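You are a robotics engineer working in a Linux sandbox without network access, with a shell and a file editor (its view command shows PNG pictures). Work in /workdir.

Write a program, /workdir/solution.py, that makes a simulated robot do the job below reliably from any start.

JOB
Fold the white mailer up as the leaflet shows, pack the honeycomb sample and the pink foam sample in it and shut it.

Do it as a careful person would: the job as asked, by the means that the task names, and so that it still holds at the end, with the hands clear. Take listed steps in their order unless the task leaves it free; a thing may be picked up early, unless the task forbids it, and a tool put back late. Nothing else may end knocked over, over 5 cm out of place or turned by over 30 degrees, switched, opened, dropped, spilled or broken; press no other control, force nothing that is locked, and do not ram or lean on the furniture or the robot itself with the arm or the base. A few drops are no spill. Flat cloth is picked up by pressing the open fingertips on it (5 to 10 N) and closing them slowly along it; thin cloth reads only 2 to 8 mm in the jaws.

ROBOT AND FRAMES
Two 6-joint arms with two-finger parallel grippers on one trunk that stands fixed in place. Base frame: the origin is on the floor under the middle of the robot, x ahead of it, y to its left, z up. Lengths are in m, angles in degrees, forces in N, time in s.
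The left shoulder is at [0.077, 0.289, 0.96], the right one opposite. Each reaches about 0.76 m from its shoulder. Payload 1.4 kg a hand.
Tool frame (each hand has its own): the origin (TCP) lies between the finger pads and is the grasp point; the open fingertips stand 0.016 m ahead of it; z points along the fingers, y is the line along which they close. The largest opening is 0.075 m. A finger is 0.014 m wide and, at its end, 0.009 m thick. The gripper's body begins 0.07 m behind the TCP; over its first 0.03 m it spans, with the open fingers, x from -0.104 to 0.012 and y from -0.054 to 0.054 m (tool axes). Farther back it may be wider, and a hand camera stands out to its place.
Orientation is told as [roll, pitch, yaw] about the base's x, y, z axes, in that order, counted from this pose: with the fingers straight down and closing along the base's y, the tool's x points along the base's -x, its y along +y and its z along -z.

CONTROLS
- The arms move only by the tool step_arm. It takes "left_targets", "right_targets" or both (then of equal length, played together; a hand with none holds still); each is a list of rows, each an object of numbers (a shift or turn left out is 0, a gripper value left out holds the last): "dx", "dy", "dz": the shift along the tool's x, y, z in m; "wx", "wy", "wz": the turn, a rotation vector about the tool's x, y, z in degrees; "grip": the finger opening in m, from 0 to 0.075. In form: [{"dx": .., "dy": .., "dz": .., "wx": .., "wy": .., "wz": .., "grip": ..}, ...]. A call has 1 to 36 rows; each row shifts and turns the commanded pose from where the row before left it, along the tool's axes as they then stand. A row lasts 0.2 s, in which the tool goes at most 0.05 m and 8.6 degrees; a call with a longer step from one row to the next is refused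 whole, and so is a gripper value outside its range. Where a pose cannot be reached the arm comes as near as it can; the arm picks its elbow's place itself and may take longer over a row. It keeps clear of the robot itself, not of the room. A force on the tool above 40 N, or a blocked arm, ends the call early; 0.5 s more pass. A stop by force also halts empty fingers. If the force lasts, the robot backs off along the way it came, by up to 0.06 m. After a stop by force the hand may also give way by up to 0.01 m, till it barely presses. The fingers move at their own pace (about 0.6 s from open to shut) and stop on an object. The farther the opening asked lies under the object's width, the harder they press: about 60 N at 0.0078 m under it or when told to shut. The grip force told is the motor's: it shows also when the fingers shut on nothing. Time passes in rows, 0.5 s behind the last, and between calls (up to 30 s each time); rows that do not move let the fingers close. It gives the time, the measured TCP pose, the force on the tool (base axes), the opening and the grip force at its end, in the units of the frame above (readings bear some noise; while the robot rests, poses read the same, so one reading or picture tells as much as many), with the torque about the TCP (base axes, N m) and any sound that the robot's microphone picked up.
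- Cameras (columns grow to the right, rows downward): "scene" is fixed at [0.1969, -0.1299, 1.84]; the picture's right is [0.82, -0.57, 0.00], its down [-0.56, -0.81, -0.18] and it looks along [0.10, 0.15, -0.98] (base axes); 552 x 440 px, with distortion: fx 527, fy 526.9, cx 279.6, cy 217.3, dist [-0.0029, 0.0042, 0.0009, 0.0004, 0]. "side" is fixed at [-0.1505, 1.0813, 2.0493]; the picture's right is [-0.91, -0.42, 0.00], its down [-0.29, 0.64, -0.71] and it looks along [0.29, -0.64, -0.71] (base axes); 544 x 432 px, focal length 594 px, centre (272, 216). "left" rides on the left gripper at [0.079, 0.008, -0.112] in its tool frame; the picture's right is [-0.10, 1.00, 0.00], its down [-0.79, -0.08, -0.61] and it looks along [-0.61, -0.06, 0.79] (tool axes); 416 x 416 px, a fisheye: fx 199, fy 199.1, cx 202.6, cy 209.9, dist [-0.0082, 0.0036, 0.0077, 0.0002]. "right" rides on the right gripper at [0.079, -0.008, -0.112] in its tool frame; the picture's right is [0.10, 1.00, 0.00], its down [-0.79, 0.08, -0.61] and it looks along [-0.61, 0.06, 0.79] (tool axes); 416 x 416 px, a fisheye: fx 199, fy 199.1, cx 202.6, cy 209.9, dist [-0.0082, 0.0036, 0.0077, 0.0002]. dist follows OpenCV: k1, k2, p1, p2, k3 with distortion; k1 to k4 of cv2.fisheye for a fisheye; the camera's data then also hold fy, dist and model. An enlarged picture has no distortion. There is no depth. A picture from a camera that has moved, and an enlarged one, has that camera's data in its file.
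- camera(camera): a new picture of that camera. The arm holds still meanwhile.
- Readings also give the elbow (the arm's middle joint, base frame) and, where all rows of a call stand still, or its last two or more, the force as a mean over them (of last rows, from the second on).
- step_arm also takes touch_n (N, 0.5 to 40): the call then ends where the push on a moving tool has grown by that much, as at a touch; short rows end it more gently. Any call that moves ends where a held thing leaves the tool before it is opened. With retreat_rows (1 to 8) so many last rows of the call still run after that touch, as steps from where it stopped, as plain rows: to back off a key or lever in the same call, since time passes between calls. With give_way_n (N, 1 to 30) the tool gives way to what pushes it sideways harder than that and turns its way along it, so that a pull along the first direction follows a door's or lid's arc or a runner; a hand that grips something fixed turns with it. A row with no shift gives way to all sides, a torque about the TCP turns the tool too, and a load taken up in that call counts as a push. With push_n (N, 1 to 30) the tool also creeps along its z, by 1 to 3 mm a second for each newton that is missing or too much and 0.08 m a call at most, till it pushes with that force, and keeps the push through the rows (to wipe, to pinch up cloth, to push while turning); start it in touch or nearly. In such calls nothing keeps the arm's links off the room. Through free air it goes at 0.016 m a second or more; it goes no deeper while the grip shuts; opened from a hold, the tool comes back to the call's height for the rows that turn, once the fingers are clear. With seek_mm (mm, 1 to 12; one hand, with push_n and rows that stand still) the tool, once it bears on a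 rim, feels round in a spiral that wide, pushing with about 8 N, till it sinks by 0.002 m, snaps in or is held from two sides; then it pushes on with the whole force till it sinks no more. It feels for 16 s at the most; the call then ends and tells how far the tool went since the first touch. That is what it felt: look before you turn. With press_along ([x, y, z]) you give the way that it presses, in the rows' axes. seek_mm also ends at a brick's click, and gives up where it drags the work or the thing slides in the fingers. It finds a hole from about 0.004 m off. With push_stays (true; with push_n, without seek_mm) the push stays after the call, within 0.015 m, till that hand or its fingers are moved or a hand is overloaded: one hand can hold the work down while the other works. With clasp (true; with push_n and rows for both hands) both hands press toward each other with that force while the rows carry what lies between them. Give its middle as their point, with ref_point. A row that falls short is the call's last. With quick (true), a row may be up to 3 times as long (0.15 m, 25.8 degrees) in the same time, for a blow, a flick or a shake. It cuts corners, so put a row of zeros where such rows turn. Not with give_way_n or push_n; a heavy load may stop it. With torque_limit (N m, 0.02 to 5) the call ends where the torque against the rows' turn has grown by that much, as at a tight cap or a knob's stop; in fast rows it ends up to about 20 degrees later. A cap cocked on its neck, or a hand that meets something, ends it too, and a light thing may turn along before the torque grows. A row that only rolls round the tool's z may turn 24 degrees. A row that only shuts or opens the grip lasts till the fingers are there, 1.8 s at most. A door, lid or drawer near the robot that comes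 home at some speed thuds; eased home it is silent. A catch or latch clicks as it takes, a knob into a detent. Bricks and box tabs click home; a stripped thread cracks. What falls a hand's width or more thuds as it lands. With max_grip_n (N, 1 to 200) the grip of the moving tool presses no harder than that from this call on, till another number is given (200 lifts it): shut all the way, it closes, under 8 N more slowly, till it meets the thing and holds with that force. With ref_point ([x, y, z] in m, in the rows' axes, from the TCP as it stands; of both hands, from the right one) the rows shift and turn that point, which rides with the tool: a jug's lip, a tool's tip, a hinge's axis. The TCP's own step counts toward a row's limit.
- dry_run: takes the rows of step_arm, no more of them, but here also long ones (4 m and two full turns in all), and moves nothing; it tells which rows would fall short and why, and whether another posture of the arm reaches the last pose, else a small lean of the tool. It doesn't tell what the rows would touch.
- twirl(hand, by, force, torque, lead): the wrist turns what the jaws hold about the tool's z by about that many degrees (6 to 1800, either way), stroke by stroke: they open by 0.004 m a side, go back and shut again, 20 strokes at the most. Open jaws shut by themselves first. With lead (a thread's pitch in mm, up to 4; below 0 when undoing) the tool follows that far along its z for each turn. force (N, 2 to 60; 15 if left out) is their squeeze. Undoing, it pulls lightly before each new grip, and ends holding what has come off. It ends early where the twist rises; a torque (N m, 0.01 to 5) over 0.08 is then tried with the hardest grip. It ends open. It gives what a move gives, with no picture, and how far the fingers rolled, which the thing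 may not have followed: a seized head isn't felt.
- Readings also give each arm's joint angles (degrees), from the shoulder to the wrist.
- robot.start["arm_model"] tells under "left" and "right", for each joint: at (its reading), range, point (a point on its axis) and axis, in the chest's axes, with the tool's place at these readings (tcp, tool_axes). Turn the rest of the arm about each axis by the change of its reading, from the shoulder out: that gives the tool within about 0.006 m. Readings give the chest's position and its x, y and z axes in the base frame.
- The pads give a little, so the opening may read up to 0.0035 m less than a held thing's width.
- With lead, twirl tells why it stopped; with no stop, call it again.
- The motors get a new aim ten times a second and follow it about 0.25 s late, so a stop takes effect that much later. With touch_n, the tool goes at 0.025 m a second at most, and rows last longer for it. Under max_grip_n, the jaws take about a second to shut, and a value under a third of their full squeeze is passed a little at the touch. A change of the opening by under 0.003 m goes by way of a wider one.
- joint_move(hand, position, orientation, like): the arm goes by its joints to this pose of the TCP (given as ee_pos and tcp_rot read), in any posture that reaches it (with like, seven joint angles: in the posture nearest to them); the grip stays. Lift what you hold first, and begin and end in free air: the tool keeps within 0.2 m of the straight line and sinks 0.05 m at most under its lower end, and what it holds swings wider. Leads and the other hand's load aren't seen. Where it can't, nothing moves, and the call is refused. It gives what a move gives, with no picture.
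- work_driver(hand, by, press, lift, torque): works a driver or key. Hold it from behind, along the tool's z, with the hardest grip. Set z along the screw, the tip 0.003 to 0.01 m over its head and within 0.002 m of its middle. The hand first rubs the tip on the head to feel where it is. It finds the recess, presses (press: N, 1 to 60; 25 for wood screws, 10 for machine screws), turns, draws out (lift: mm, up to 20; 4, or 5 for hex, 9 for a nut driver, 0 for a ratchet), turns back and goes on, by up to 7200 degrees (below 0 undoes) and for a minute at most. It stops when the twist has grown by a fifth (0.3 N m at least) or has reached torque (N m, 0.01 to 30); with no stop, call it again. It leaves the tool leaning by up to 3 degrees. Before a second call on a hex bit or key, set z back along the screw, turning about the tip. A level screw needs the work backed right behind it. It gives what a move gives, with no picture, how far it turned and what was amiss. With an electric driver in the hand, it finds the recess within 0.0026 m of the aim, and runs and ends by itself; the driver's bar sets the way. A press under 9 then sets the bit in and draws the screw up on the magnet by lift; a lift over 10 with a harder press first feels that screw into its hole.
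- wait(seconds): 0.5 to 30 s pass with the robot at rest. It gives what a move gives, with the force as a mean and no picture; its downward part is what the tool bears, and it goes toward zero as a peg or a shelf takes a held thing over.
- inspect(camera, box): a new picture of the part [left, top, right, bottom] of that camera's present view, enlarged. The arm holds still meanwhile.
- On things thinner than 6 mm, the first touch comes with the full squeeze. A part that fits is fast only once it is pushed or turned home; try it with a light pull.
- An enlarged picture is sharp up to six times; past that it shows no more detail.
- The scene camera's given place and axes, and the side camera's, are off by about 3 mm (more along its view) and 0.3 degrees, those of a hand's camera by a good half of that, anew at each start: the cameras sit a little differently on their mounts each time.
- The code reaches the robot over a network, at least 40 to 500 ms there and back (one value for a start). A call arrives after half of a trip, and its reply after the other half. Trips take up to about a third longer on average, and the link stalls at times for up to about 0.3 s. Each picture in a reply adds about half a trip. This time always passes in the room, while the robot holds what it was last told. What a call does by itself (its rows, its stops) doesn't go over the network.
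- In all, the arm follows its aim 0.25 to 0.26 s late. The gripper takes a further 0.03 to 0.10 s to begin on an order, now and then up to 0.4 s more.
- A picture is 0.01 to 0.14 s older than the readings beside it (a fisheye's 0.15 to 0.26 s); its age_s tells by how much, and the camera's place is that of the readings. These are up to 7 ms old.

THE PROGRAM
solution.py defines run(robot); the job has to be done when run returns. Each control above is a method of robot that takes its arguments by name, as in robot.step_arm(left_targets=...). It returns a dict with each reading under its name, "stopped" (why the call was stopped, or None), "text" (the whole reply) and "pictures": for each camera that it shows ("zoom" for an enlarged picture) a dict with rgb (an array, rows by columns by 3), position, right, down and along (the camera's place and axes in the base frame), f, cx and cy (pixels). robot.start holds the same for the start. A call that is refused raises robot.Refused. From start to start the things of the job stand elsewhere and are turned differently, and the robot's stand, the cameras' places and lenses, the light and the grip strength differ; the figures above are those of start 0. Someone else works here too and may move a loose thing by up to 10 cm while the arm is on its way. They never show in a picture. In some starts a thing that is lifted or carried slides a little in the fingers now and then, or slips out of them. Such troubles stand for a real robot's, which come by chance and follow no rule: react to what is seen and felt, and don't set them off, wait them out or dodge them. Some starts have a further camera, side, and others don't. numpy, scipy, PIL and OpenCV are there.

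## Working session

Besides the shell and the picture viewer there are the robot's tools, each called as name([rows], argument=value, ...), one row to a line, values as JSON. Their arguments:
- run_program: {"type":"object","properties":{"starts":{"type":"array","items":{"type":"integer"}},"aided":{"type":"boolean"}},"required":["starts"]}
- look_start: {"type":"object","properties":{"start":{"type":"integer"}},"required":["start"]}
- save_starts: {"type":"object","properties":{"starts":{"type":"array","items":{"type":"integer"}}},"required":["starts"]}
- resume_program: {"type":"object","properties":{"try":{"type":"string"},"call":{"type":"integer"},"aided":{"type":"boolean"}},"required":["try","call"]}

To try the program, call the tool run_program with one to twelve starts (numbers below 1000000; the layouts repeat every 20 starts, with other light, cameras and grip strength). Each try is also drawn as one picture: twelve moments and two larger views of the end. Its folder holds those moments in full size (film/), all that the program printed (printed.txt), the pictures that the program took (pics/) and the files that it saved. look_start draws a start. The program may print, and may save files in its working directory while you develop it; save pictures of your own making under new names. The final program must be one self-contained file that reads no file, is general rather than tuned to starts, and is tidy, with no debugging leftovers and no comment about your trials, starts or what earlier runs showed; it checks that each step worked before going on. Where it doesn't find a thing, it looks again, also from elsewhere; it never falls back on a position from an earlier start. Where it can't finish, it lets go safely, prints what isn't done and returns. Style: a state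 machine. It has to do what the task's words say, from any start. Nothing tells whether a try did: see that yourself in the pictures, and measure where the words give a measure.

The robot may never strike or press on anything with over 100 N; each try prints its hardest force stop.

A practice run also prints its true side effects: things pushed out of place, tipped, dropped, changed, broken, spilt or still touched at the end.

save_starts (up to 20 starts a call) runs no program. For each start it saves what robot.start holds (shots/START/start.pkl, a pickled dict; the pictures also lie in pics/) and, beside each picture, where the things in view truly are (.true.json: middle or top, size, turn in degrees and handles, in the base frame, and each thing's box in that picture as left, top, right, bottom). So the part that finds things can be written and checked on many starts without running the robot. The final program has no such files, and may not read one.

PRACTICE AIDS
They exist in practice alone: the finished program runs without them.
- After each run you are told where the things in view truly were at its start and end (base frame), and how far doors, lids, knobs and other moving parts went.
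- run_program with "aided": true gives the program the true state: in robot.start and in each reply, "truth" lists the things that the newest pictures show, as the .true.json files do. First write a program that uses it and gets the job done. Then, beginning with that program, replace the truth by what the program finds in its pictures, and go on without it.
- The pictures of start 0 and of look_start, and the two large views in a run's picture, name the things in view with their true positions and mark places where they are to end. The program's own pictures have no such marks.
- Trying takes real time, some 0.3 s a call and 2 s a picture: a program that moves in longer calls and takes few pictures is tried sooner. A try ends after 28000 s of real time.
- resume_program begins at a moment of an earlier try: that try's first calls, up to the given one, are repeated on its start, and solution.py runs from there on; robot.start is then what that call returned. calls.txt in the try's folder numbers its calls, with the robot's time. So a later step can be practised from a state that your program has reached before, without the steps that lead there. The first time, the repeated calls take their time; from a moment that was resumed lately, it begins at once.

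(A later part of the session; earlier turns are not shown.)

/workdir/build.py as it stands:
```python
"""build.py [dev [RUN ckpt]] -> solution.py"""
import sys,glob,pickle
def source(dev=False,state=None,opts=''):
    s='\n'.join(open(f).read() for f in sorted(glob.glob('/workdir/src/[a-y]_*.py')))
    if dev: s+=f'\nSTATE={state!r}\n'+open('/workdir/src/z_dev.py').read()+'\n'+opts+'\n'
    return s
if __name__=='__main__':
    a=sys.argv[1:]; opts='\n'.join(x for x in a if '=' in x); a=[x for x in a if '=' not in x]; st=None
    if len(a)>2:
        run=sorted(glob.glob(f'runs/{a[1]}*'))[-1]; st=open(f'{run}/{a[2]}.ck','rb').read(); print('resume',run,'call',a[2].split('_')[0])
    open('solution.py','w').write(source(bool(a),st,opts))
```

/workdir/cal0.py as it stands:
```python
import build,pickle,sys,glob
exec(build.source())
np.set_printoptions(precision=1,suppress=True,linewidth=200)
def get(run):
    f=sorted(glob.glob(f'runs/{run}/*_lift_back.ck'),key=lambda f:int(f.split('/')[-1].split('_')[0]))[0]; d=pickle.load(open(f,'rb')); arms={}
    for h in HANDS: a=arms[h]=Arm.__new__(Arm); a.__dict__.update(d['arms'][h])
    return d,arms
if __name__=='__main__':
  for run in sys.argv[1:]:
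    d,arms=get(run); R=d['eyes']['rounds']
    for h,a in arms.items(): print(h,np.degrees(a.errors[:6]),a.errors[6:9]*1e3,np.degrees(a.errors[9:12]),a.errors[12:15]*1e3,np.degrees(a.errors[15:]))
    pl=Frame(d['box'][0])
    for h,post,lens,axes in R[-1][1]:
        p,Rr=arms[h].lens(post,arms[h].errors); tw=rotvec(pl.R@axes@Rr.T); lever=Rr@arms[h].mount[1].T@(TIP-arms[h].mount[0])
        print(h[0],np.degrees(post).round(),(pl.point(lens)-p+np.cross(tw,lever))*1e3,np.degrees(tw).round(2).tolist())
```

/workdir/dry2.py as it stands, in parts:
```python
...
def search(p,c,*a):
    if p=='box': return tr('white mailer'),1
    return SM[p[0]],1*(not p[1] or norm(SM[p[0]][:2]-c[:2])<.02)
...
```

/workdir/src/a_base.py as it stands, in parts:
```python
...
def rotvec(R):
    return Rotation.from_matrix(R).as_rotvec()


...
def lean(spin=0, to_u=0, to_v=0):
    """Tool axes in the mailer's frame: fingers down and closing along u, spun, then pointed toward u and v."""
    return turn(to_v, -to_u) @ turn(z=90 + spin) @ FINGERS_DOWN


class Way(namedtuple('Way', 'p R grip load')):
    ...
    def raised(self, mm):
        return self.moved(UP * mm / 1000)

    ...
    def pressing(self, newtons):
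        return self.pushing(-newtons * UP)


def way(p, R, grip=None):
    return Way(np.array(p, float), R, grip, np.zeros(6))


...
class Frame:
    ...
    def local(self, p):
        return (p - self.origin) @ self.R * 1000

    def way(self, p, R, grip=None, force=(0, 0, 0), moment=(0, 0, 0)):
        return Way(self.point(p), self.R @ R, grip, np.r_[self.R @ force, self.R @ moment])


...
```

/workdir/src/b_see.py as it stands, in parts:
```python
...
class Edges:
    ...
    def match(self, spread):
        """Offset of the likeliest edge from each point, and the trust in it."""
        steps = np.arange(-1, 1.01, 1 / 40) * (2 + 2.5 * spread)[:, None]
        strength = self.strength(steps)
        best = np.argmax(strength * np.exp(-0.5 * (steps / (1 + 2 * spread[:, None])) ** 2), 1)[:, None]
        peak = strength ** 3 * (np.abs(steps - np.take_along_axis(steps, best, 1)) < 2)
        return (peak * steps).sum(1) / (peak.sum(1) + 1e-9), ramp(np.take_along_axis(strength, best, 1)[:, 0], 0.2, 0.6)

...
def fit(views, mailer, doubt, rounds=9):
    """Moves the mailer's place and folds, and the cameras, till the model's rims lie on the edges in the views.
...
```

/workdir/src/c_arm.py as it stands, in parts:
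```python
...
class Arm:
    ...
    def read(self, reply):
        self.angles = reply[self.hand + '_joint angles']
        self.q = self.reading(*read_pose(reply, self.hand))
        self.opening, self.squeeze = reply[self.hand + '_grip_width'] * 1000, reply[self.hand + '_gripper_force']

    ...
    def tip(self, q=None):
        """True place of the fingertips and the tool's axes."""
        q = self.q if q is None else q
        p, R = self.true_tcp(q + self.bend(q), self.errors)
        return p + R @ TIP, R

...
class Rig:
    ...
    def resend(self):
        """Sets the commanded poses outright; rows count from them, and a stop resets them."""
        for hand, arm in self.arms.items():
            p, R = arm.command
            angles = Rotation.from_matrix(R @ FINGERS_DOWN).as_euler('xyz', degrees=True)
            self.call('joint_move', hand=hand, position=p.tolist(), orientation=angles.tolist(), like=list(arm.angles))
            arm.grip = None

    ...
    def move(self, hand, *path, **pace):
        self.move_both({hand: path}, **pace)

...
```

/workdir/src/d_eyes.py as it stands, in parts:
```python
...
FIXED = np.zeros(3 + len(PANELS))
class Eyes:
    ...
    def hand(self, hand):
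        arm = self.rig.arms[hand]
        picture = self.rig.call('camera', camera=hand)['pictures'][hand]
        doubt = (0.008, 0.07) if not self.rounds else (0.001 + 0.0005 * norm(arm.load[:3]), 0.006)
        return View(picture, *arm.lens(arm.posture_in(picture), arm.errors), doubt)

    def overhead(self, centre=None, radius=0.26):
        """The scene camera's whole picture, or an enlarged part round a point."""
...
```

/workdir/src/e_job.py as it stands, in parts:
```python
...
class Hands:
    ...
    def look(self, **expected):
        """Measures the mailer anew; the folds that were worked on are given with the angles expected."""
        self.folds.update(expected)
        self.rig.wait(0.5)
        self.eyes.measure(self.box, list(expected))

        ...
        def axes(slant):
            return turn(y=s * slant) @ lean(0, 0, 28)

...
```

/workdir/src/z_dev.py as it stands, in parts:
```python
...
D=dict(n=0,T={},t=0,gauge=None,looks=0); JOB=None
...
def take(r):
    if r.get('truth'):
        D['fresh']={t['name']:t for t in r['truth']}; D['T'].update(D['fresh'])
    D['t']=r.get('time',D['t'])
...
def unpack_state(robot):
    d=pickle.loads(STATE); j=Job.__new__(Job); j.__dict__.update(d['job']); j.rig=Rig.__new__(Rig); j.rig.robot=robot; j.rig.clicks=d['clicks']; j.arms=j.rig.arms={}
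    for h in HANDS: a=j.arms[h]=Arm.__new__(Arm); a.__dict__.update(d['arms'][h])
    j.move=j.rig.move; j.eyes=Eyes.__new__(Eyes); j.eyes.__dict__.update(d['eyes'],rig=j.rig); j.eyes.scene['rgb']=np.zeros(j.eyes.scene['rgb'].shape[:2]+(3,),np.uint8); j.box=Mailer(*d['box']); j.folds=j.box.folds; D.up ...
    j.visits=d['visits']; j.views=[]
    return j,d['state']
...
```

```bash
cd /workdir && ALL=1 W=220 ./lg '064_start6' 'fold_side right' 'pack honey' | grep -v search | sed -E 's/ (LBE|LFE|LO|LT|LI|LW|RFE|RBE)=[0-9-]+//g' | cut -d'|' -f1 | grep -v -E "meet_edge|hold_for|track|pinch_front|home|hold_front" | cut -c1-130 | head -100
```

```text
===== 264 fold_side right t=666
  ERR [ 0.6 -0.3 -0.2]
272 LOOK [380.2 186.4 -84.9] fr=86 ba=85 li=4 RW=2
281 lift_by_edge r[101 -22 116] e[-1 -1 -6] r1 f3 g0.0/43 fr=85 ba=87 RO=84 RT=12 RI=8 
282 lift_by_edge r[197 -22 79] e[0 -1 0] r0 f0 g0.0/43 fr=85 ba=87 RO=41 RT=5 
283 lift_side_fl r[221 -21 86] e[0 0 -2] r0 f0 g0.0/43 fr=85 ba=87 RO=41 RT=5 
  ERR [ 0.7  0.8 -0.4]
287 LOOK [380.4 187.7 -85.3] fr=85 ba=87 RO=40 RT=4 RI=4
288 roll_inner_w r[116 -10 89] e[2 0 -3] r1 f0 g0.0/43 fr=85 ba=87 RO=82 RT=6 RI=2 
289 roll_inner_w r[91 -9 50] e[-4 1 -2] r1 f4 g42.2/0 fr=86 ba=87 RO=90 RT=98 RI=19 
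290 waited fr=86 ba=87 RO=90 RT=98 RI=19 
291 fold_side r[86 -4 29] e[-5 7 5] r2 f2 g33.9/1 fr=86 ba=87 RO=90 RT=98 RI=45 
292 latch r[86 -6 27] e[-9 6 3] r3 f0 g34.2/1 fr=86 ba=87 RO=90 RT=98 RI=46 
293 latch r[95 -8 30] e[0 4 6] r1 f0 g9.1/13 fr=86 ba=87 RO=90 RT=69 RI=110 
   ! 294 ['stopped in row 3 (right hand): the held thing left the tool; the commanded pose is now the measured one']
297 latch r[97 -7 22] e[2 5 0] r1 f5 g9.1/7 fr=86 ba=87 RO=90 RT=71 RI=109 
   ! 298 ['heard: click']
298 latch r[97 -7 21] e[2 5 1] r1 f9 g9.2/7 fr=86 ba=87 RO=90 RT=81 RI=100 
299 latch r[95 -8 21] e[0 4 2] r1 f3 g9.2/7 fr=86 ba=87 RO=90 RT=81 RI=100 
300 latch r[100 -13 13] e[5 -1 -7] r1 f0 g22.5/0 fr=86 ba=87 RO=90 RT=81 RI=98 
301 latch r[95 -9 24] e[0 3 0] r0 f0 g22.5/0 fr=86 ba=87 RO=90 RT=81 RI=98 
302 let_go r[94 -8 27] e[-1 4 3] r0 f0 g40.4/0 fr=86 ba=87 RO=90 RT=81 RI=98 
303 let_go r[94 -45 86] e[-1 0 0] r0 f0 g40.4/0 fr=86 ba=87 RO=90 RT=81 RI=98 
305 let_go l[-95 -12 29] e[0 1 -1] r0 f0 g39.6/0 fr=86 ba=87 RO=90 RT=81 RI=98 
306 let_go l[-95 -45 93] e[0 1 2] r0 f0 g39.6/0 fr=86 ba=87 RO=90 RT=81 RI=98 
  ERR [ 0.1 -0.6 -0.1] RT=-41 RI=-52
311 LOOK [379.9 187.4 -85.2] fr=86 ba=86 tu=2 RO=90 RT=40 RI=46 RW=2
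===== 311 fold_side right t=763
  ERR [ 0.1 -0.4 -0.2] RT=-39 RI=-52
321 LOOK [380.3 185.6 -85.5] fr=86 ba=86 tu=2 RO=90 RT=42 RI=46 RW=2
322 roll_inner_w r[83 -9 57] e[1 1 2] r1 f0 g47.9/0 fr=86 ba=87 RO=90 RT=82 RI=98 
323 roll_inner_w r[112 -22 33] e[17 -12 -19] r4 f4 g42.3/0 fr=86 ba=87 RO=90 RT=82 RI=98 
324 waited fr=86 ba=87 RO=90 RT=82 RI=98 
325 fold_side r[95 -12 16] e[4 -1 -8] r1 f2 g34.0/0 fr=86 ba=87 RO=90 RT=82 RI=97 
326 latch r[95 -13 21] e[0 -1 -3] r0 f0 g34.0/0 fr=86 ba=87 RO=90 RT=82 RI=97 
327 latch r[97 -13 21] e[2 -1 -3] r1 f0 g9.6/7 fr=86 ba=87 RO=90 RT=83 RI=98 
328 latch r[98 -13 20] e[3 -1 -2] r1 f5 g9.6/7 fr=86 ba=87 RO=90 RT=83 RI=98 
329 latch r[98 -12 19] e[3 0 -1] r1 f9 g9.6/7 fr=86 ba=87 RO=90 RT=83 RI=98 
330 latch r[98 -11 15] e[3 1 -3] r0 f13 g9.8/8 fr=86 ba=87 RO=90 RT=83 RI=98 
331 latch r[98 -10 9] e[3 2 -7] r0 f15 g9.7/8 fr=86 ba=87 RO=90 RT=84 RI=96 
332 latch r[97 -10 9] e[2 2 -10] r0 f3 g9.3/7 fr=86 ba=87 RO=90 RT=84 RI=96 
333 latch r[96 -10 20] e[1 2 0] r0 f0 g22.5/0 fr=86 ba=87 RO=90 RT=84 RI=95 
334 latch r[96 -10 22] e[1 1 -2] r0 f0 g22.5/0 fr=86 ba=87 RO=90 RT=84 RI=95 
335 latch r[96 -10 23] e[1 1 -1] r0 f0 g9.4/4 fr=86 ba=87 RO=90 RT=84 RI=96 
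336 latch r[97 -10 21] e[2 2 -1] r0 f5 g9.4/4 fr=86 ba=87 RO=90 RT=84 RI=96 
337 latch r[98 -8 16] e[3 4 -4] r0 f9 g9.8/5 fr=86 ba=87 RO=90 RT=85 RI=95 
338 latch r[98 -8 7] e[3 4 -11] r0 f13 g9.6/5 fr=86 ba=87 RO=90 RT=87 RI=93 
339 latch r[98 -7 4] e[3 4 -11] r0 f15 g9.6/4 fr=86 ba=87 RO=90 RT=88 RI=92 
340 latch r[97 -8 7] e[2 4 -12] r0 f3 g9.6/5 fr=86 ba=87 RO=90 RT=88 RI=92 
341 latch r[95 -9 20] e[0 3 0] r0 f0 g21.7/0 fr=86 ba=87 RO=90 RT=87 RI=92 
342 latch r[95 -9 23] e[1 2 -1] r0 f0 g21.7/0 fr=86 ba=87 RO=90 RT=87 RI=92 
   ! 343 ['stopped in row 3 (right hand): the held thing left the tool; the commanded pose is now the measured one']
346 fold_side r[96 -9 24] e[1 3 0] r0 f0 g9.4/5 fr=86 ba=87 RO=90 RT=87 RI=94 
347 let_go l[-95 -8 31] e[2 4 1] r1 f0 g39.3/0 fr=86 ba=87 RO=90 RT=87 RI=94 
348 let_go l[-97 -44 92] e[-1 1 0] r0 f0 g39.3/0 fr=86 ba=87 RO=90 RT=87 RI=94 
353 fold_side l[-50 -51 31] e[0 1 -1] r0 f9 g2.3/56 fr=87 ba=87 RO=90 RT=87 RI=94 
354 latch r[96 -9 25] e[2 3 1] r0 f0 g9.4/5 fr=87 ba=87 RO=90 RT=87 RI=94 
355 latch r[96 -9 25] e[1 3 1] r0 f0 g9.4/6 fr=88 ba=87 RO=90 RT=87 RI=94 
356 latch r[97 -8 22] e[2 4 0] r0 f5 g9.4/5 fr=88 ba=87 RO=90 RT=87 RI=94 
357 latch r[97 -7 20] e[2 5 0] r0 f9 g9.5/6 fr=88 ba=87 RO=90 RT=87 RI=93 
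358 latch r[97 -6 14] e[2 6 -4] r1 f13 g10.0/7 fr=88 ba=87 RO=90 RT=88 RI=92 
359 latch r[97 -5 7] e[2 7 -8] r1 f15 g10.0/7 fr=88 ba=87 RO=90 RT=90 RI=90 
360 latch r[97 -7 9] e[2 5 -10] r1 f3 g9.4/6 fr=88 ba=87 RO=90 RT=90 RI=90 
361 latch r[96 -9 18] e[1 3 -2] r0 f0 g21.6/0 fr=88 ba=87 RO=90 RT=89 RI=90 
362 latch r[96 -9 21] e[1 2 -3] r0 f0 g21.6/0 fr=88 ba=87 RO=90 RT=89 RI=90 
363 latch r[96 -9 21] e[1 2 -3] r0 f0 g9.3/12 fr=88 ba=87 RO=90 RT=89 RI=91 
364 latch r[97 -8 20] e[2 3 -2] r0 f5 g9.3/11 fr=88 ba=87 RO=90 RT=89 RI=91 
365 latch r[98 -8 19] e[3 4 -1] r0 f9 g9.3/16 fr=88 ba=87 RO=90 RT=89 RI=91 
366 latch r[98 -8 19] e[3 4 1] r0 f13 g9.3/16 fr=88 ba=87 RO=90 RT=89 RI=91 
367 latch r[97 -8 18] e[3 4 3] r1 f15 g9.3/17 fr=88 ba=87 RO=90 RT=90 RI=91 
368 latch r[95 -9 20] e[0 3 1] r0 f3 g9.3/16 fr=88 ba=87 RO=90 RT=90 RI=91 
369 latch r[97 -10 20] e[2 2 0] r0 f0 g22.4/0 fr=88 ba=87 RO=90 RT=89 RI=90 
370 latch r[97 -11 21] e[2 1 -3] r1 f0 g22.4/0 fr=88 ba=87 RO=90 RT=89 RI=90 
371 latch r[95 -10 22] e[0 1 -2] r1 f0 g9.7/6 fr=88 ba=87 RO=90 RT=89 RI=91 
372 latch r[97 -10 20] e[2 2 -2] r0 f5 g9.7/6 fr=88 ba=87 RO=90 RT=89 RI=91 
373 latch r[97 -9 18] e[2 3 -2] r0 f9 g9.9/6 fr=88 ba=87 RO=90 RT=89 RI=91 
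374 latch r[97 -8 15] e[2 4 -3] r1 f13 g10.2/8 fr=88 ba=87 RO=90 RT=89 RI=91 
375 latch r[97 -7 9] e[3 5 -6] r1 f15 g10.2/8 fr=88 ba=87 RO=90 RT=90 RI=90 
376 latch r[97 -8 10] e[2 4 -9] r0 f3 g9.8/6 fr=88 ba=87 RO=90 RT=90 RI=90 
377 latch r[96 -10 21] e[1 2 1] r0 f0 g21.7/0 fr=88 ba=87 RO=90 RT=90 RI=90 
378 latch r[96 -10 24] e[1 2 0] r0 f0 g21.7/0 fr=88 ba=87 RO=90 RT=90 RI=90 
379 let_go r[95 -9 27] e[0 2 3] r0 f0 g39.6/0 fr=88 ba=87 RO=90 RT=90 RI=90 
380 let_go r[93 -46 87] e[-2 -2 1] r0 f0 g39.6/0 fr=88 ba=87 RO=90 RT=90 RI=90 
382 let_go l[-50 -52 29] e[0 0 -3] r1 f0 g40.5/0 fr=88 ba=87 RO=90 RT=90 RI=90 
383 let_go l[-82 -51 95] e[1 2 1] r0 f0 g40.5/0 fr=88 ba=87 RO=90 RT=90 RI=90 
  ERR [-0.2 -0.1 -0.1] RT=-10 RI=8
388 LOOK [379.6 184.6 -86.4] fr=89 ba=87 tu=2 RO=89 RT=79 RI=98
===== 388 fold_side right t=912
  ERR [ 0.4 -0.1 -0.1] RT=-11 RI=8
398 LOOK [380.6 183.4 -86.6] fr=89 ba=87 RO=89 RT=78 RI=98
399 fold_side r[92 -48 101] e[-3 -4 -1] r1 f0 g33.7/0 fr=88 ba=87 RO=90 RT=90 RI=90 
400 fold_side r[94 -13 19] e[3 -2 -5] r1 f2 g33.7/0 fr=88 ba=87 RO=90 RT=90 RI=90 
401 latch r[94 -13 23] e[0 -1 -1] r0 f0 g33.7/0 fr=88 ba=87 RO=90 RT=90 RI=90 
402 latch r[97 -13 23] e[2 -1 -1] r1 f0 g9.3/8 fr=88 ba=87 RO=90 RT=90 RI=90 
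403 latch r[97 -13 22] e[2 -1 0] r1 f5 g9.3/8 fr=88 ba=87 RO=90 RT=90 RI=90 
404 latch r[97 -12 21] e[2 0 0] r1 f9 g9.3/8 fr=88 ba=87 RO=90 RT=90 RI=90 
405 latch r[97 -12 18] e[2 0 0] r0 f13 g9.7/9 fr=88 ba=87 RO=90 RT=90 RI=90 
406 latch r[98 -10 11] e[3 2 -4] r0 f15 g9.7/10 fr=88 ba=87 RO=90 RT=91 RI=89 
407 latch r[96 -10 13] e[1 2 -7] r0 f3 g9.7/9 fr=88 ba=87 RO=90 RT=91 RI=89 
408 latch r[95 -10 21] e[0 2 1] r0 f0 g21.3/0 fr=88 ba=87 RO=90 RT=90 RI=89 
```

```bash
cd /workdir && cp solution.py /tmp/sol064.py && cat > solution.py <<'E'
def run(robot):
    print(robot.start['text'], robot.start['stopped'])
E
```

```text
(no output)
```

resume_program(try="064_start4", call=308)

```text
start 4: the program ran to its end; ended at 740 s after 0 calls; force stops 1, the hardest at 40 N; side effects: none; picture: runs/065_start4/film.png
truly, at the start (base frame, m): white mailer middle [0.45, 0.091, 0.741], turned -93.0 degrees; honeycomb sample middle [0.439, -0.214, 0.749], turned 53.0 degrees; white mailer inside top [0.454, 0.091, 0.743], turned -93.0 degrees; pink foam sample middle [0.571, -0.188, 0.748], turned -37.0 degrees; white mailer front wall middle [0.369, 0.095, 0.741], turned to 0.0 degrees (shut 90.0, open 0.0); white mailer right front ear middle [0.365, -0.022, 0.741], turned to -0.0 degrees (shut 90.0, open 0.0); white mailer left front ear middle [0.377, 0.213, 0.741], turned to -0.0 degrees (shut 90.0, open 0.0); white mailer right outer wall middle [0.444, -0.037, 0.741], turned to -0.0 degrees (shut 90.0, open 0.0); white mailer left outer wall middle [0.457, 0.219, 0.741], turned to -0.0 degrees (shut 90.0, open 0.0); white mailer right wall top middle [0.442, -0.069, 0.741], turned to -0.0 degrees (shut 90.0, open 0.0); white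 mailer left wall top middle [0.458, 0.252, 0.741], turned to -0.0 degrees (shut 90.0, open 0.0); white mailer back wall middle [0.531, 0.087, 0.741], turned to -0.0 degrees (shut 90.0, open 0.0); white mailer right inner wall middle [0.44, -0.101, 0.741], turned to -0.0 degrees (shut 90.0, open 0.0); white mailer left inner wall middle [0.46, 0.284, 0.741], turned to -0.0 degrees (shut 90.0, open 0.0); white mailer right back ear middle [0.524, -0.03, 0.741], turned to 0.0 degrees (shut 90.0, open 0.0); white mailer left back ear middle [0.535, 0.204, 0.741], turned to 0.0 degrees (shut 90.0, open 0.0)
truly, at the end (base frame, m): white mailer middle [0.464, 0.213, 0.741], turned -89.0 degrees; honeycomb sample middle [0.439, -0.214, 0.749], turned 53.0 degrees; white mailer inside top [0.468, 0.213, 0.743], turned -89.0 degrees; pink foam sample middle [0.571, -0.188, 0.748], turned -37.0 degrees; white mailer right front ear middle [0.438, 0.114, 0.769], turned to 81.4 degrees (shut 90.0, open 0.0); white mailer left front ear middle [0.433, 0.307, 0.769], turned to 89.5 degrees (shut 90.0, open 0.0); white mailer right outer wall middle [0.467, 0.085, 0.742], turned to 0.2 degrees (shut 90.0, open 0.0); white mailer front wall middle [0.413, 0.211, 0.771], turned to 91.3 degrees (shut 90.0, open 0.0); white mailer right wall top middle [0.468, 0.052, 0.742], turned to 0.8 degrees (shut 90.0, open 0.0); white mailer right inner wall middle [0.469, 0.02, 0.743], turned to 0.5 degrees (shut 90.0, open 0.0); white mailer left inner wall middle [0.461, 0.304, 0.773], turned to 97.1 degrees (shut 90.0, open 0.0); white mailer right back ear middle [0.495, 0.115, 0.77], turned to 81.5 degrees (shut 90.0, open 0.0); white mailer left outer wall middle [0.461, 0.311, 0.771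], turned to 89.6 degrees (shut 90.0, open 0.0); white mailer left wall top middle [0.461, 0.308, 0.801], turned to 82.1 degrees (shut 90.0, open 0.0); white mailer left back ear middle [0.49, 0.309, 0.77], turned to 89.4 degrees (shut 90.0, open 0.0); white mailer right lid wing middle [0.518, 0.106, 0.851], turned to -0.1 degrees (shut 90.0, open 0.0)
truly, parts that move: white mailer front wall turns from 90 (shut) to 0 (open) degrees: 0 at the start, 0 to 143.7 on the way, 91.3 at the end; white mailer right front ear turns from 90 (shut) to 0 (open) degrees: -0 at the start, -16 to 137.5 on the way, 81.4 at the end; white mailer left front ear turns from 90 (shut) to 0 (open) degrees: -0 at the start, -16 to 143.4 on the way, 89.5 at the end; white mailer right outer wall turns from 90 (shut) to 0 (open) degrees: -0 at the start, -0.1 to 0.8 on the way, 0.2 at the end; white mailer left outer wall turns from 90 (shut) to 0 (open) degrees: -0 at the start, -0 to 90.4 on the way, 89.6 at the end; white mailer right wall top turns from 90 (shut) to 0 (open) degrees: -0 at the start, -0 to 0.9 on the way, 0.8 at the end; white mailer left wall top turns from 90 (shut) to 0 (open) degrees: -0 at the start, -0 to 99 on the way, 82.1 at the end; white mailer back wall turns from 90 (shut) to 0 (open) degrees: -0 at the start, -0 to 138.1 on the way, 89.9 at the end
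time: 739.7
left_ee_pos: [0.3441, 0.2828, 0.7737]
left_tcp_rot: [0.8, -24.2, 6.2]
left_wrist_force: [0.8, -0.5, 1.9]
left_moment: [0.01, -0.09, 0.0]
left_grip_width: 0.025
left_gripper_force: 0.0
left_joint angles: [5.1, 13.5, 0.0, 144.8, -2.0, 95.4, 10.3]
left_elbow: [0.1405, 0.2939, 1.2178]
right_ee_pos: [0.3719, 0.1004, 0.7895]
right_tcp_rot: [5.5, -28.4, 0.1]
right_wrist_force: [0.7, 0.2, -1.8]
right_moment: [0.03, -0.01, -0.06]
right_grip_width: 0.0077
right_gripper_force: 0.0
right_joint angles: [54.7, 48.2, 0.0, 81.6, 28.2, 109.3, 49.5]
right_elbow: [0.1856, -0.1223, 1.1378]
chest position: [0.0, 0.0, 0.96]
chest axes: [[1.0, 0.0, 0.0], [0.0, 1.0, 0.0], [0.0, 0.0, 1.0]]
stops so far: 1, the hardest at 40 N None
```

```bash
cd /workdir && cp /tmp/sol064.py solution.py; cat > /tmp/a.py <<'E'
import glob,re,sys
for f in sorted(glob.glob('runs/%s*/log.txt'%sys.argv[1])):
    t=open(f).read()
    for side in 'left','right':
        m=re.search(r'===== \d+ fold_side '+side+r'.*?(?======|\Z)',t,re.S)
        if not m: continue
        out=[];S=side[0].upper(); last=None
        for l in m.group(0).split('\n'):
            if 'click' in l: out.append('CLICK'); 
            if 'held' in l: out.append('h')
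            k=re.match(r'\d+ latch .\[\S+ \S+ (\S+)\] .* f(\d+) g([\d.]+)/(\d+)',l)
            if k and float(k[3])<15:
                a=dict(re.findall(r' (\w+)=(-?\d+)',l))
                if k[2]=='0': out.append(f"\n      [fr{a['fr']} ba{a['ba']} {a[S+'T']}+{a[S+'I']}] g{k[3]}/{k[4]}")
                else: out.append(f"f{k[2]}z{k[1]}/{k[4]}")
        print(f[5:-8],side,' '.join(out).lstrip())
E
python /tmp/a.py 06[34]
```

```text
063_start10 left [fr85 ba88 70+105] g11.6/21 f5z30/10 f9z28/11 CLICK f13z24/9 f3z24/9
063_start10 right [fr86 ba88 70+109] g9.8/3 f5z29/32 f9z29/33 f13z28/33 f15z28/33 f3z30/33 
      [fr86 ba88 77+102] g9.6/2 CLICK f5z23/3 f3z22/3
063_start14 left h 
      [fr84 ba87 70+110] g8.5/28 f5z28/28 f9z27/29 f13z26/29 f15z26/29 f3z27/29 
      [fr83 ba87 69+109] g9.9/3 f5z23/4 f9z20/4 f13z14/2 CLICK f15z12/3 f3z14/2
063_start14 right [fr84 ba87 69+109] g9.3/9 f5z27/9 f9z26/9 CLICK f13z20/10 f3z22/8
063_start19 left [fr83 ba90 68+112] g8.6/23 f5z27/23 f9z27/23 f13z26/23 f15z25/24 f3z26/23 
      [fr83 ba90 77+103] g9.0/28 f5z22/2 CLICK f9z17/2 f3z18/2
063_start19 right h 
      [fr84 ba90 69+111] g8.6/18 f5z27/18 f9z26/18 f13z26/18 f15z25/18 f3z28/18 h 
      [fr84 ba90 69+110] g9.5/9 CLICK f5z28/8 f3z28/9
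063_start2 left h 
      [fr80 ba90 60+119] g8.9/6 f5z24/7 f9z22/7 f13z19/8 f15z15/8 f3z15/7 
      [fr80 ba89 59+121] g8.5/25 f5z21/2 f9z17/2 f13z14/2 f15z10/2 f3z13/1 
      [fr80 ba87 59+120] g8.3/12 f5z22/13 f9z21/13 f13z20/14 f15z17/14 f3z17/14
063_start5 left [fr83 ba88 69+109] g9.4/10 f5z28/10 f9z26/10 CLICK f13z22/9 f3z23/8
063_start5 right [fr84 ba88 69+109] g9.4/12 f5z30/12 f9z29/12 f13z27/12 CLICK f15z23/13 f3z25/11
063_start7 left [fr84 ba86 69+111] g8.8/22 f5z28/22 f9z28/22 CLICK f13z26/23 f3z27/23
063_start7 right [fr85 ba86 69+111] g8.8/23 f5z28/23 f9z27/23 f13z27/23 f15z26/23 f3z28/23 
      [fr85 ba86 69+111] g8.9/23 h f5z16/17 f9z6/16 f13z5/6 f15z5/6 f3z8/4 
      [fr85 ba86 76+104] g9.3/8 f5z21/10 CLICK f9z21/10 f3z21/9
064_start0 left [fr87 ba86 70+109] g9.3/12 f5z28/12 f9z27/12 f13z24/12 CLICK f15z20/12 f3z22/11
064_start0 right f5z29/49 f9z11/9 f13z10/10 CLICK f15z9/10 f3z11/10
064_start1 left [fr86 ba86 70+110] g8.9/19 f5z29/20 f9z29/20 f13z28/21 CLICK f15z26/22 f3z27/21
064_start1 right [fr86 ba86 70+110] g8.4/40 f5z31/40 f9z31/40 f13z30/40 f15z30/40 h f3z30/31 h 
      [fr86 ba86 69+109] g9.5/6 f5z30/7 f9z27/7 CLICK f13z21/8 f3z21/7
064_start12 left [fr86 ba86 69+109] g9.7/8 f5z29/8 f9z26/8 f13z22/9 f15z19/9 f3z20/7 
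      [fr86 ba86 69+109] g9.6/4 f5z24/4 f9z20/5 CLICK f13z16/4 f3z17/4
064_start12 right [fr86 ba86 71+103] g11.7/24 f5z29/20 f9z29/16 f13z27/12 f15z24/12 f3z25/11 
      [fr86 ba86 69+109] g9.6/4 f5z23/5 f9z20/6 f13z13/6 f15z8/6 f3z12/6 
      [fr88 ba86 73+107] g9.2/6 
      [fr88 ba86 73+107] g9.2/6 f5z21/6 CLICK f9z19/7 f3z20/6
064_start13 left h 
      [fr88 ba86 69+111] g9.0/8 CLICK f5z27/9 f3z26/9
064_start13 right [fr88 ba86 70+110] g8.9/19 f5z29/20 f9z29/20 f13z29/20 CLICK f15z27/20 f3z28/21
064_start19 left 
064_start19 right [fr86 ba88 69+111] g9.0/20 f5z27/19 f9z26/19 f13z25/19 f15z25/19 f3z28/19 h 
      [fr86 ba88 69+110] g9.1/9 f5z30/9 CLICK f9z28/9 f3z29/10
064_start2 left h 
      [fr86 ba90 69+111] g8.7/21 f5z29/21 f9z29/21 f13z28/22 CLICK f15z26/23 f3z27/23
064_start3 left [fr86 ba90 69+110] g9.5/8 f5z28/8 f9z26/9 CLICK f13z22/7 f3z23/7
064_start3 right [fr86 ba90 70+110] g8.8/36 f5z26/36 f9z25/37 f13z24/36 f15z24/36 f3z28/36 
      [fr86 ba90 70+109] g9.8/4 f5z27/4 f9z22/6 f13z15/6 f15z10/6 f3z15/6 
      [fr89 ba90 71+109] g9.2/7 
      [fr89 ba90 71+109] g9.2/7 f5z20/7 CLICK f9z18/8 f3z19/8
064_start4 left [fr86 ba90 69+110] g9.4/10 f5z28/10 CLICK f9z25/9 f3z25/9
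064_start4 right [fr86 ba89 69+111] g8.7/40 f5z30/40 f9z29/40 f13z28/40 f15z27/41 f3z31/40 
      [fr86 ba89 70+106] g10.5/8 f5z30/8 f9z24/9 f13z15/8 f15z5/7 f3z11/5 h
064_start6 left h 
      [fr85 ba87 70+111] g8.9/20 f5z29/21 f9z29/20 CLICK f13z28/22 f3z27/21
064_start6 right [fr86 ba87 69+110] g9.1/13 h f5z22/7 CLICK f9z21/7 f3z21/7
064_start8 left h 
      [fr86 ba87 69+111] g8.9/18 f5z28/18 f9z28/18 CLICK f13z26/19 f3z26/20
064_start8 right [fr86 ba86 69+111] g8.8/28 f5z30/27 f9z29/27 f13z29/27 f15z29/27 f3z30/27 h 
      [fr86 ba86 70+108] g10.1/5 f5z30/6 f9z27/6 f13z20/8 f15z15/7 f3z16/5 
      [fr89 ba86 71+109] g9.3/7 
      [fr89 ba86 71+109] g9.3/8 f5z21/8 f9z20/8 CLICK f13z18/8 f3z20/8
064_start9 left h 
      [fr87 ba85 69+109] g9.4/8 f5z27/7 f9z25/9 f13z21/8 CLICK f15z17/8 f3z19/7
064_start9 right [fr87 ba85 69+111] g8.2/41 h f5z15/8 f9z15/8 f13z14/8 CLICK f15z12/9 f3z15/10
```

```bash
cd /workdir && sed -n '/def latch/,/def find_sample/p' src/e_job.py; cat cal1.py | head -40; grep -E "^cal|fit " runs/064_start11/log.txt | tr '\n' ';' | cut -c1-900; echo; grep -h "^cal" runs/064_*/log.txt | cut -c1-150 | awk 'NR%2==0'
```

```text
    def latch(self, hand, squeezes):
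        """Squeezes the rolled wall and strokes it down till its tab clicks into the slot."""
        for squeeze in squeezes:
            self.move(hand, self.side_grip(hand, 24))
            self.move(hand, self.side_grip(hand, 24, squeeze), rest=5)
            for z, push in ((22, 5), (20, 9), (18, 12), (15, 14)):
                if not self.rig.clicks:
                    self.move(hand, self.side_grip(hand, z, None, push), step=2)
            self.move(hand, self.side_grip(hand, 19, None, 3))
            self.move(hand, self.side_grip(hand, 20, 22), rest=3)
            if self.rig.clicks:
                break
        self.move(hand, self.side_grip(hand, 24))

    def find_sample(self, name):
from cal0 import *
RUNS=[r.split('/')[-1] for r in sorted(glob.glob('runs/06[34]_*'))]
for run in RUNS:
    d,arms=get(run); R=d['eyes']['rounds']; pl=Frame(d['box'][0]); o={h:[] for h in HANDS}
    for h,post,lens,axes in R[-1][1]:
        p,Rr=arms[h].lens(post,arms[h].errors); tw=rotvec(pl.R@axes@Rr.T); lever=Rr@arms[h].mount[1].T@(TIP-arms[h].mount[0])
        o[h].append(np.r_[(pl.point(lens)-p+np.cross(tw,lever))*1e3,np.degrees(tw)])
    print(run,*[(np.sqrt((np.array(o[h])**2).mean(0)).round(2).tolist(),round(np.degrees(np.abs(arms[h].errors[:6]).max()),1)) for h in HANDS])
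   fit 160;   fit 159;   fit 146;   fit 210;   fit 169;   fit 142;   fit 127;   fit 177;cal True 8 [24.9 -6.2 -2.4] 3s [ 2.2 -1.4  0.8 -8.1 -0.1  3.8] [-2.5  0.8 -0.9 -0.6 -0.4 -1. ];   fit 138;   fit 143;   fit 155;   fit 177;   fit 219;   fit 177;   fit 150;   fit 187;   fit 147;   fit 206;   fit 110;   fit 176;   fit 171;   fit 236;   fit 195;   fit 192;   fit 225;cal True 16 [ 3.3 -1.6 -0.8] 13s [ 2.4 -0.7  1.  -8.7 -0.4  3.9] [-2.7  0.4 -0.5 -0.6 -0.6 -1.1];   fit 204;

cal True 16 [-1.1 -0.8 -0. ] 8s [-1.   0.2 -0.1  2.3  0.9 -0.2] [ 1.2  0.6 -0.3 -0.8  0.3  1.2]
cal True 16 [ 0.1  0.1 -0.1] 9s [-0.1  0.5 -0.2  0.2  2.3  0.2] [ 0.6  0.8 -0.2 -1.7  0.6  4.5]
cal True 16 [ 3.3 -1.6 -0.8] 13s [ 2.4 -0.7  1.  -8.7 -0.4  3.9] [-2.7  0.4 -0.5 -0.6 -0.6 -1.1]
cal True 16 [-0.3 -1.3  0. ] 7s [-0.9  1.2 -0.3 -0.5 -1.7  2.3] [ 0.6  0.9 -0.1 -1.5  1.  -0.5]
cal True 16 [ 0.3 -0.   0. ] 10s [-1.6  0.6 -0.6  0.6  0.6 -0.9] [ 1.9  0.5 -0.  -4.5  0.7  1.7]
cal True 16 [-1.  -2.6 -0.4] 9s [ 0.7  0.3 -0.2  1.  -0.6 -1.6] [-0.8  0.5  0.1  3.2  0.2  1.4]
cal True 15 [-0.4 -2.  -0.2] 9s [ 1.9 -0.1  0.3 -3.2  1.6 -1.8] [-1.1  1.2 -0.3  1.4  1.7  0.7]
cal True 16 [-0.9 -2.1 -0.3] 9s [ 2.4  0.5 -0.1  0.3  2.3 -3.8] [-1.8  0.9  0.1  4.3  0.2  2.7]
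cal True 16 [-0.4 -1.9 -0.1] 8s [ 0.2  0.4 -0.3 -0.1 -1.7 -1.4] [-0.8  0.8  0.2  1.2  0.2 -3.6]
cal True 16 [ 0.  -1.2 -0.1] 9s [ 0.2  0.1 -0.4 -1.6  1.7  0.4] [ 0.1  0.7 -0.1 -2.6  0.3  3.8]
cal True 16 [ 0.3 -1.5 -0.1] 11s [-0.4  0.5 -0.2 -1.6 -1.9  2. ] [-0.6  1.2 -0.9 -0.8 -1.6  0.2]
cal True 16 [-0.4 -0.5 -0. ] 9s [-1.5  0.3  0.4  1.6 -1.  -0.5] [ 1.6  0.6 -0.6 -1.3  1.1  2.7]
```

```bash
cd /workdir && W=150 ./lg '064_start11' 'place_blank' | grep -v -E "search|fit |calibrate l|calibrate r" | head -64
```

```text
===== 34 place_blank t=61
35 drag l[-136 29 13] e[-1 -3 -1] r1 f0 g0.2/46 r[136 27 13] e[1 -4 -2] r1 f0 g0.0/42  | [0.1 0. ] -0.0
36 drag l[-136 32 5] e[-1 0 1] r0 f9 g0.2/46 r[135 28 3] e[0 -3 -1] r1 f9 g0.0/42  | [0.1 0. ] -0.0
37 drag l[-254 -61 2] e[-11 8 -2] r3 f10 g0.2/45 r[-20 77 5] e[-3 0 0] r1 f10 g0.0/43  | [-102.3 -12.1] 25.6
38 drag l[-256 -59 51] e[-2 2 -1] r1 f0 g0.2/46 r[-22 79 56] e[-2 1 1] r1 f0 g0.0/42  | [-102.3 -12.1] 25.6
39 home l[-229 -8 130] e[1 1 1] r0 f0 g0.2/45 r[231 -10 129] e[1 0 -1] r0 f0 g0.0/43  | [0.2 8.7] -3.3
   track 0.024 0.79
  ERR [-2.2  1.2  0.5] 
43 LOOK [316.4 182.4 -83.7] ba=2
===== 43 place_blank t=79
===== 45 calibrate fine t=83
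cal True 16 [ 3.3 -1.6 -0.8] 13s [ 2.4 -0.7  1.  -8.7 -0.4  3.9] [-2.7  0.4 -0.5 -0.6 -0.6 -1.1]
===== 81 lift_back t=160
82 press r[28 4 12] e[-2 -1 0] r0 f0 g0.0/42  | [-0.7 0.6] -0.2
83 press r[32 4 5] e[2 -1 -1] r1 f14 g0.0/42  | [-0.7 0.6] -0.2
   track 0.024 0.66
  ERR [ 0.8 -1.2  0.2] 
87 LOOK [321.1 180.4 -84.6] ba=2 li=-2
88 meet_edge l[-111 210 13] e[1 0 -2] r0 f0 g0.2/45  | [-1.3 -0.7] -0.2
89 meet_edge l[-112 208 6] e[1 -1 1] r0 f0 g0.2/46  | [-1.3 -0.7] -0.2
92 meet_edge l[-111 209 6] e[1 0 7] r0 f4 g0.2/45  | [-1.3 -0.7] -0.2
93 meet_edge l[-101 174 9] e[10 -34 3] r7 f7 g0.2/45  | [-1.4 -0.6] -0.1
94 meet_edge l[-93 157 5] e[6 -17 -4] r4 f7 g0.2/45  | [-1.3 -0.6] -0.1
95 meet_edge l[-87 141 5] e[5 -16 0] r4 f7 g0.2/46  | [-1.3 -0.6] -0.1
96 meet_edge l[-82 133 5] e[4 -8 0] r2 f7 g0.2/46  | [-1.3 -0.5] -0.1
97 meet_edge l[-76 125 4] e[4 -7 0] r2 f7 g0.2/46  | [-1.3 -0.5] -0.1
98 lift_by_edge l[-61 -35 138] e[15 0 -6] r4 f7 g0.2/46  | [-1.3 -0.5] -0.0
99 lift_by_edge l[-74 82 105] e[2 2 0] r0 f0 g0.2/45  | [-1.5 -0.4] -0.1
100 lift_back l[-189 63 170] e[1 2 0] r0 f0 g0.2/45  | [-1.8 -0.4] 0.0
101 unpress r[26 6 41] e[-3 3 5] r1 f0 g0.0/42  | [-1.8 -0.4] 0.0
102 lift_back r[151 -17 108] e[1 3 -2] r0 f0 g0.0/42  | [-1.7 -0.4] -0.0
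103 home l[-229 -7 130] e[1 3 0] r0 f0 g0.2/46 r[228 -8 129] e[-2 2 -1] r0 f0 g0.0/42  | [-1.6 -0.3] -0.0
   track 0.024 0.8
  ERR [ 1.1 -0.3  0. ] 
107 LOOK [321.8 181.6 -84.6] 
===== 107 lift_back t=227
110 press r[30 3 11] e[0 -2 -1] r0 f0 g0.0/43  | [-1.1 -0.3] -0.2
111 press r[34 3 5] e[4 -2 -1] r1 f14 g0.0/42  | [-1.1 -0.3] -0.2
   track 0.024 0.63
  ERR [ 0.7 -1.   0.2] 
115 LOOK [322.  181.8 -84.6] fr=2 ba=2 li=-2 LW=-2
116 meet_edge l[-110 210 13] e[2 1 -3] r0 f0 g0.2/45  | [-1.4 -0.4] -0.1
117 meet_edge l[-111 210 6] e[2 0 1] r0 f0 g0.2/45  | [-1.4 -0.4] -0.1
120 meet_edge l[-110 210 6] e[2 0 7] r0 f4 g0.2/45  | [-1.4 -0.4] -0.1
121 meet_edge l[-99 179 10] e[10 -30 4] r7 f7 g0.2/45  | [-1.3 -0.3] -0.0
122 meet_edge l[-93 158 5] e[5 -20 -5] r4 f7 g0.2/45  | [-1.3 -0.3] -0.0
123 meet_edge l[-87 146 5] e[5 -12 0] r3 f7 g0.2/45  | [-1.3 -0.3] -0.0
124 meet_edge l[-82 139 5] e[3 -6 0] r2 f7 g0.2/45  | [-1.3 -0.3] -0.0
125 meet_edge l[-77 131 5] e[4 -7 0] r3 f7 g0.2/46  | [-1.3 -0.3] -0.0
126 lift_by_edge l[-62 -31 140] e[14 -2 -6] r4 f7 g0.2/46  | [-1.3 -0.3] 0.0
127 lift_by_edge l[-76 86 105] e[0 0 -1] r0 f0 g0.2/45  | [-1.4 -0.2] -0.0
128 lift_back l[-190 63 170] e[0 1 0] r0 f0 g0.2/45  | [-1.3 -0.3] 0.0
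129 unpress r[26 6 41] e[-4 1 4] r1 f0 g0.0/42  | [-1.4 0.1] -0.1
130 lift_back r[152 -17 112] e[2 3 1] r0 f0 g0.0/42  | [-1.6 0.1] -0.0
131 home l[-231 -8 130] e[0 2 0] r0 f0 g0.2/45 r[231 -10 130] e[1 0 0] r0 f0 g0.0/42  | [-1.6 -0. ] -0.0
   track 0.024 0.8
  ERR [ 1.  -0.4  0. ] 
135 LOOK [322.9 182.9 -84.6] ba=2
===== 135 lift_back t=289
138 press r[30 2 11] e[0 -3 -1] r0 f0 g0.0/42  | [-1.2 -0.3] -0.2
139 press r[33 3 5] e[3 -2 -1] r1 f14 g0.0/42  | [-1.2 -0.3] -0.2
   track 0.024 0.63
  ERR [ 0.7 -1.2  0.2] 
143 LOOK [323.1 182.9 -84.6] fr=2 ba=2 li=-2 LW=-2
```

```bash
cd /workdir && python build.py dev 064_start11 81_lift_back && cat >> solution.py <<'E'

def run(robot):
    global JOB
    JOB,state=unpack_state(robot); JOB.rig.resend(); j=JOB; take(robot.start); D['last']=robot.start; D['state']='x'
    j.look()
    a=j.arms['left']
    for u,v,z in ((-110,130,50),(-110,170,50),(-110,209,50),(-110,209,16),(-110,225,16)):
        j.move('left',j.box.way((u,v,z),lean(0,0,0),0),rest=5)
        view=j.eyes.hand('left'); l0,a0=view.lens,view.axes; view.doubt=np.repeat((0.008,0.03),3)
        _,(n,)=fit([view],j.box,FIXED,rounds=11)
        p=a.tip()[0]; p1=view.lens+view.axes@a0.T@(p-l0)
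        print((u,v,z),round(n),j.box.local(p),j.box.local(p1)-j.box.local(p),np.degrees(rotvec(view.axes@a0.T)),np.degrees(a.q))
    for v in (225,209):
        s=j.box.way((-110,v,0),lean(0,0,0),0)
        j.move('left',s.raised(16)); j.move('left',s.raised(5),step=3); j.move('left',s.raised(-1),s.raised(-1).pressing(4),step=4,rest=4)
        view=j.eyes.hand('left'); l0,a0=view.lens,view.axes; view.doubt=np.repeat((0.008,0.03),3)
        _,(n,)=fit([view],j.box,FIXED,rounds=11)
        p=a.tip()[0]; p1=view.lens+view.axes@a0.T@(p-l0)
        print('down',round(n),j.box.local(p),j.box.local(p1),np.degrees(a.q))
        j.eyes.overhead(s.p,.08)
        j.move('left',s.raised(16))
E
```

```text
resume runs/064_start11 call 81
```

resume_program(try="064_start11", call=81)

```text
start 11: the program ran to its end; ended at 208 s after 28 calls; force stops 0; side effects: none; picture: runs/066_start11/film.png
truly, at the start (base frame, m): white mailer middle [0.275, 0.092, 0.741], turned -108.0 degrees; honeycomb sample middle [0.278, -0.309, 0.749], turned -87.0 degrees; white mailer inside top [0.279, 0.091, 0.743], turned -108.0 degrees; pink foam sample middle [0.494, -0.243, 0.748], turned 66.0 degrees; white mailer back wall middle [0.352, 0.068, 0.741], turned to -0.0 degrees (shut 90.0, open 0.0); white mailer front wall middle [0.198, 0.117, 0.741], turned to 0.0 degrees (shut 90.0, open 0.0); white mailer left back ear middle [0.387, 0.18, 0.741], turned to 0.0 degrees (shut 90.0, open 0.0); white mailer left outer wall middle [0.314, 0.214, 0.741], turned to -0.0 degrees (shut 90.0, open 0.0); white mailer lid middle [0.428, 0.043, 0.741], turned to -0.0 degrees (shut 90.0, open 0.0); white mailer right back ear middle [0.315, -0.044, 0.741], turned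 to 0.0 degrees (shut 90.0, open 0.0); white mailer right outer wall middle [0.236, -0.03, 0.741], turned to -0.0 degrees (shut 90.0, open 0.0); white mailer left wall top middle [0.324, 0.245, 0.741], turned to -0.0 degrees (shut 90.0, open 0.0); white mailer left front ear middle [0.235, 0.228, 0.741], turned to -0.0 degrees (shut 90.0, open 0.0); white mailer left lid wing middle [0.461, 0.147, 0.741], turned to 0.0 degrees (shut 90.0, open 0.0); white mailer right front ear middle [0.164, 0.004, 0.741], turned to -0.0 degrees (shut 90.0, open 0.0); white mailer right lid wing middle [0.395, -0.06, 0.741], turned to 0.0 degrees (shut 90.0, open 0.0)
truly, at the end (base frame, m): white mailer middle [0.296, 0.196, 0.742], turned -82.0 degrees; honeycomb sample middle [0.278, -0.309, 0.749], turned -87.0 degrees; white mailer inside top [0.3, 0.196, 0.743], turned -82.0 degrees; pink foam sample middle [0.494, -0.243, 0.748], turned 66.0 degrees; white mailer left lid wing middle [0.44, 0.326, 0.742], turned to -0.0 degrees (shut 90.0, open 0.0); white mailer tuck flap middle [0.53, 0.23, 0.742], turned to 0.2 degrees (shut 90.0, open 0.0); white mailer lid middle [0.455, 0.219, 0.742], turned to -0.1 degrees (shut 90.0, open 0.0); white mailer left back ear middle [0.358, 0.323, 0.742], turned to 0.1 degrees (shut 90.0, open 0.0); white mailer back wall middle [0.377, 0.207, 0.742], turned to -0.0 degrees (shut 90.0, open 0.0); white mailer right inner wall middle [0.324, 0.005, 0.742], turned to 0.0 degrees (shut 90.0, open 0.0); white mailer right wall top middle [0.32, 0.037, 0.742], turned to 0.5 degrees (shut 90.0, open 0.0); white mailer left outer wall middle [0.278, 0.322, 0.742], turned to 0.0 degrees (shut 90.0, open 0.0); white mailer right outer wall middle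 [0.315, 0.069, 0.742], turned to -0.0 degrees (shut 90.0, open 0.0); white mailer left wall top middle [0.273, 0.355, 0.742], turned to 0.6 degrees (shut 90.0, open 0.0); white mailer left inner wall middle [0.268, 0.386, 0.742], turned to -0.0 degrees (shut 90.0, open 0.0); white mailer right lid wing middle [0.471, 0.112, 0.742], turned to 0.1 degrees (shut 90.0, open 0.0)
truly, parts that move: white mailer back wall turns from 90 (shut) to 0 (open) degrees: -0 at the start, -0 to -0 on the way, -0 at the end; white mailer front wall turns from 90 (shut) to 0 (open) degrees: 0 at the start, 0 to 0.2 on the way, 0.2 at the end; white mailer left back ear turns from 90 (shut) to 0 (open) degrees: 0 at the start, 0 to 0.1 on the way, 0.1 at the end; white mailer left outer wall turns from 90 (shut) to 0 (open) degrees: -0 at the start, -0 to -0 on the way, 0 at the end; white mailer lid turns from 90 (shut) to 0 (open) degrees: -0 at the start, -0.1 to -0 on the way, -0.1 at the end; white mailer right back ear turns from 90 (shut) to 0 (open) degrees: 0 at the start, 0 to 0.3 on the way, 0.3 at the end; white mailer right outer wall turns from 90 (shut) to 0 (open) degrees: -0 at the start, -0 to -0 on the way, -0 at the end; white mailer left wall top turns from 90 (shut) to 0 (open) degrees: -0 at the start, -0 to 0.7 on the way, 0.6 at the end
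(-110, 130, 50) 103 [-109.9  131.1   49. ] [ 0.5 -1.5  0.7] [ 0.1 -0.4  0.1] [-3.2 43.8 86.3 58.7 90.8  1.7]
(-110, 170, 50) 109 [-108.5  173.    50.5] [ 0.1 -2.9  0.5] [ 0.  -0.5  0. ] [-3.5 52.7 69.6 66.3 90.8  1.2]
(-110, 209, 50) 98 [-108.6  212.8   45.7] [-0.2 -5.8  2.2] [ 0.1 -0.6  0.1] [-3.8 65.6 46.  77.4 90.9  0.8]
(-110, 209, 16) 74 [-109.6  203.1   10.5] [-0.4 -6.8  0.8] [ 0.1 -0.2  0.1] [-3.9 66.3 53.  70.7 90.8  0.8]
(-110, 225, 16) 71 [-110.7  221.2   -1.8] [-0.4 -7.4  4.1] [ 0.1 -1.   0.1] [-4.2 75.1 38.1 77.2 90.9  0.5]
down 74 [-110.   227.5    3.3] [-110.9  215.2    3.4] [-4.2 73.  40.9 74.3 90.9  0.5]
down 70 [-110.7  200.     5.4] [-110.8  191.1    6.3] [-4.  66.8 53.3 70.6 90.9  1. ]
```

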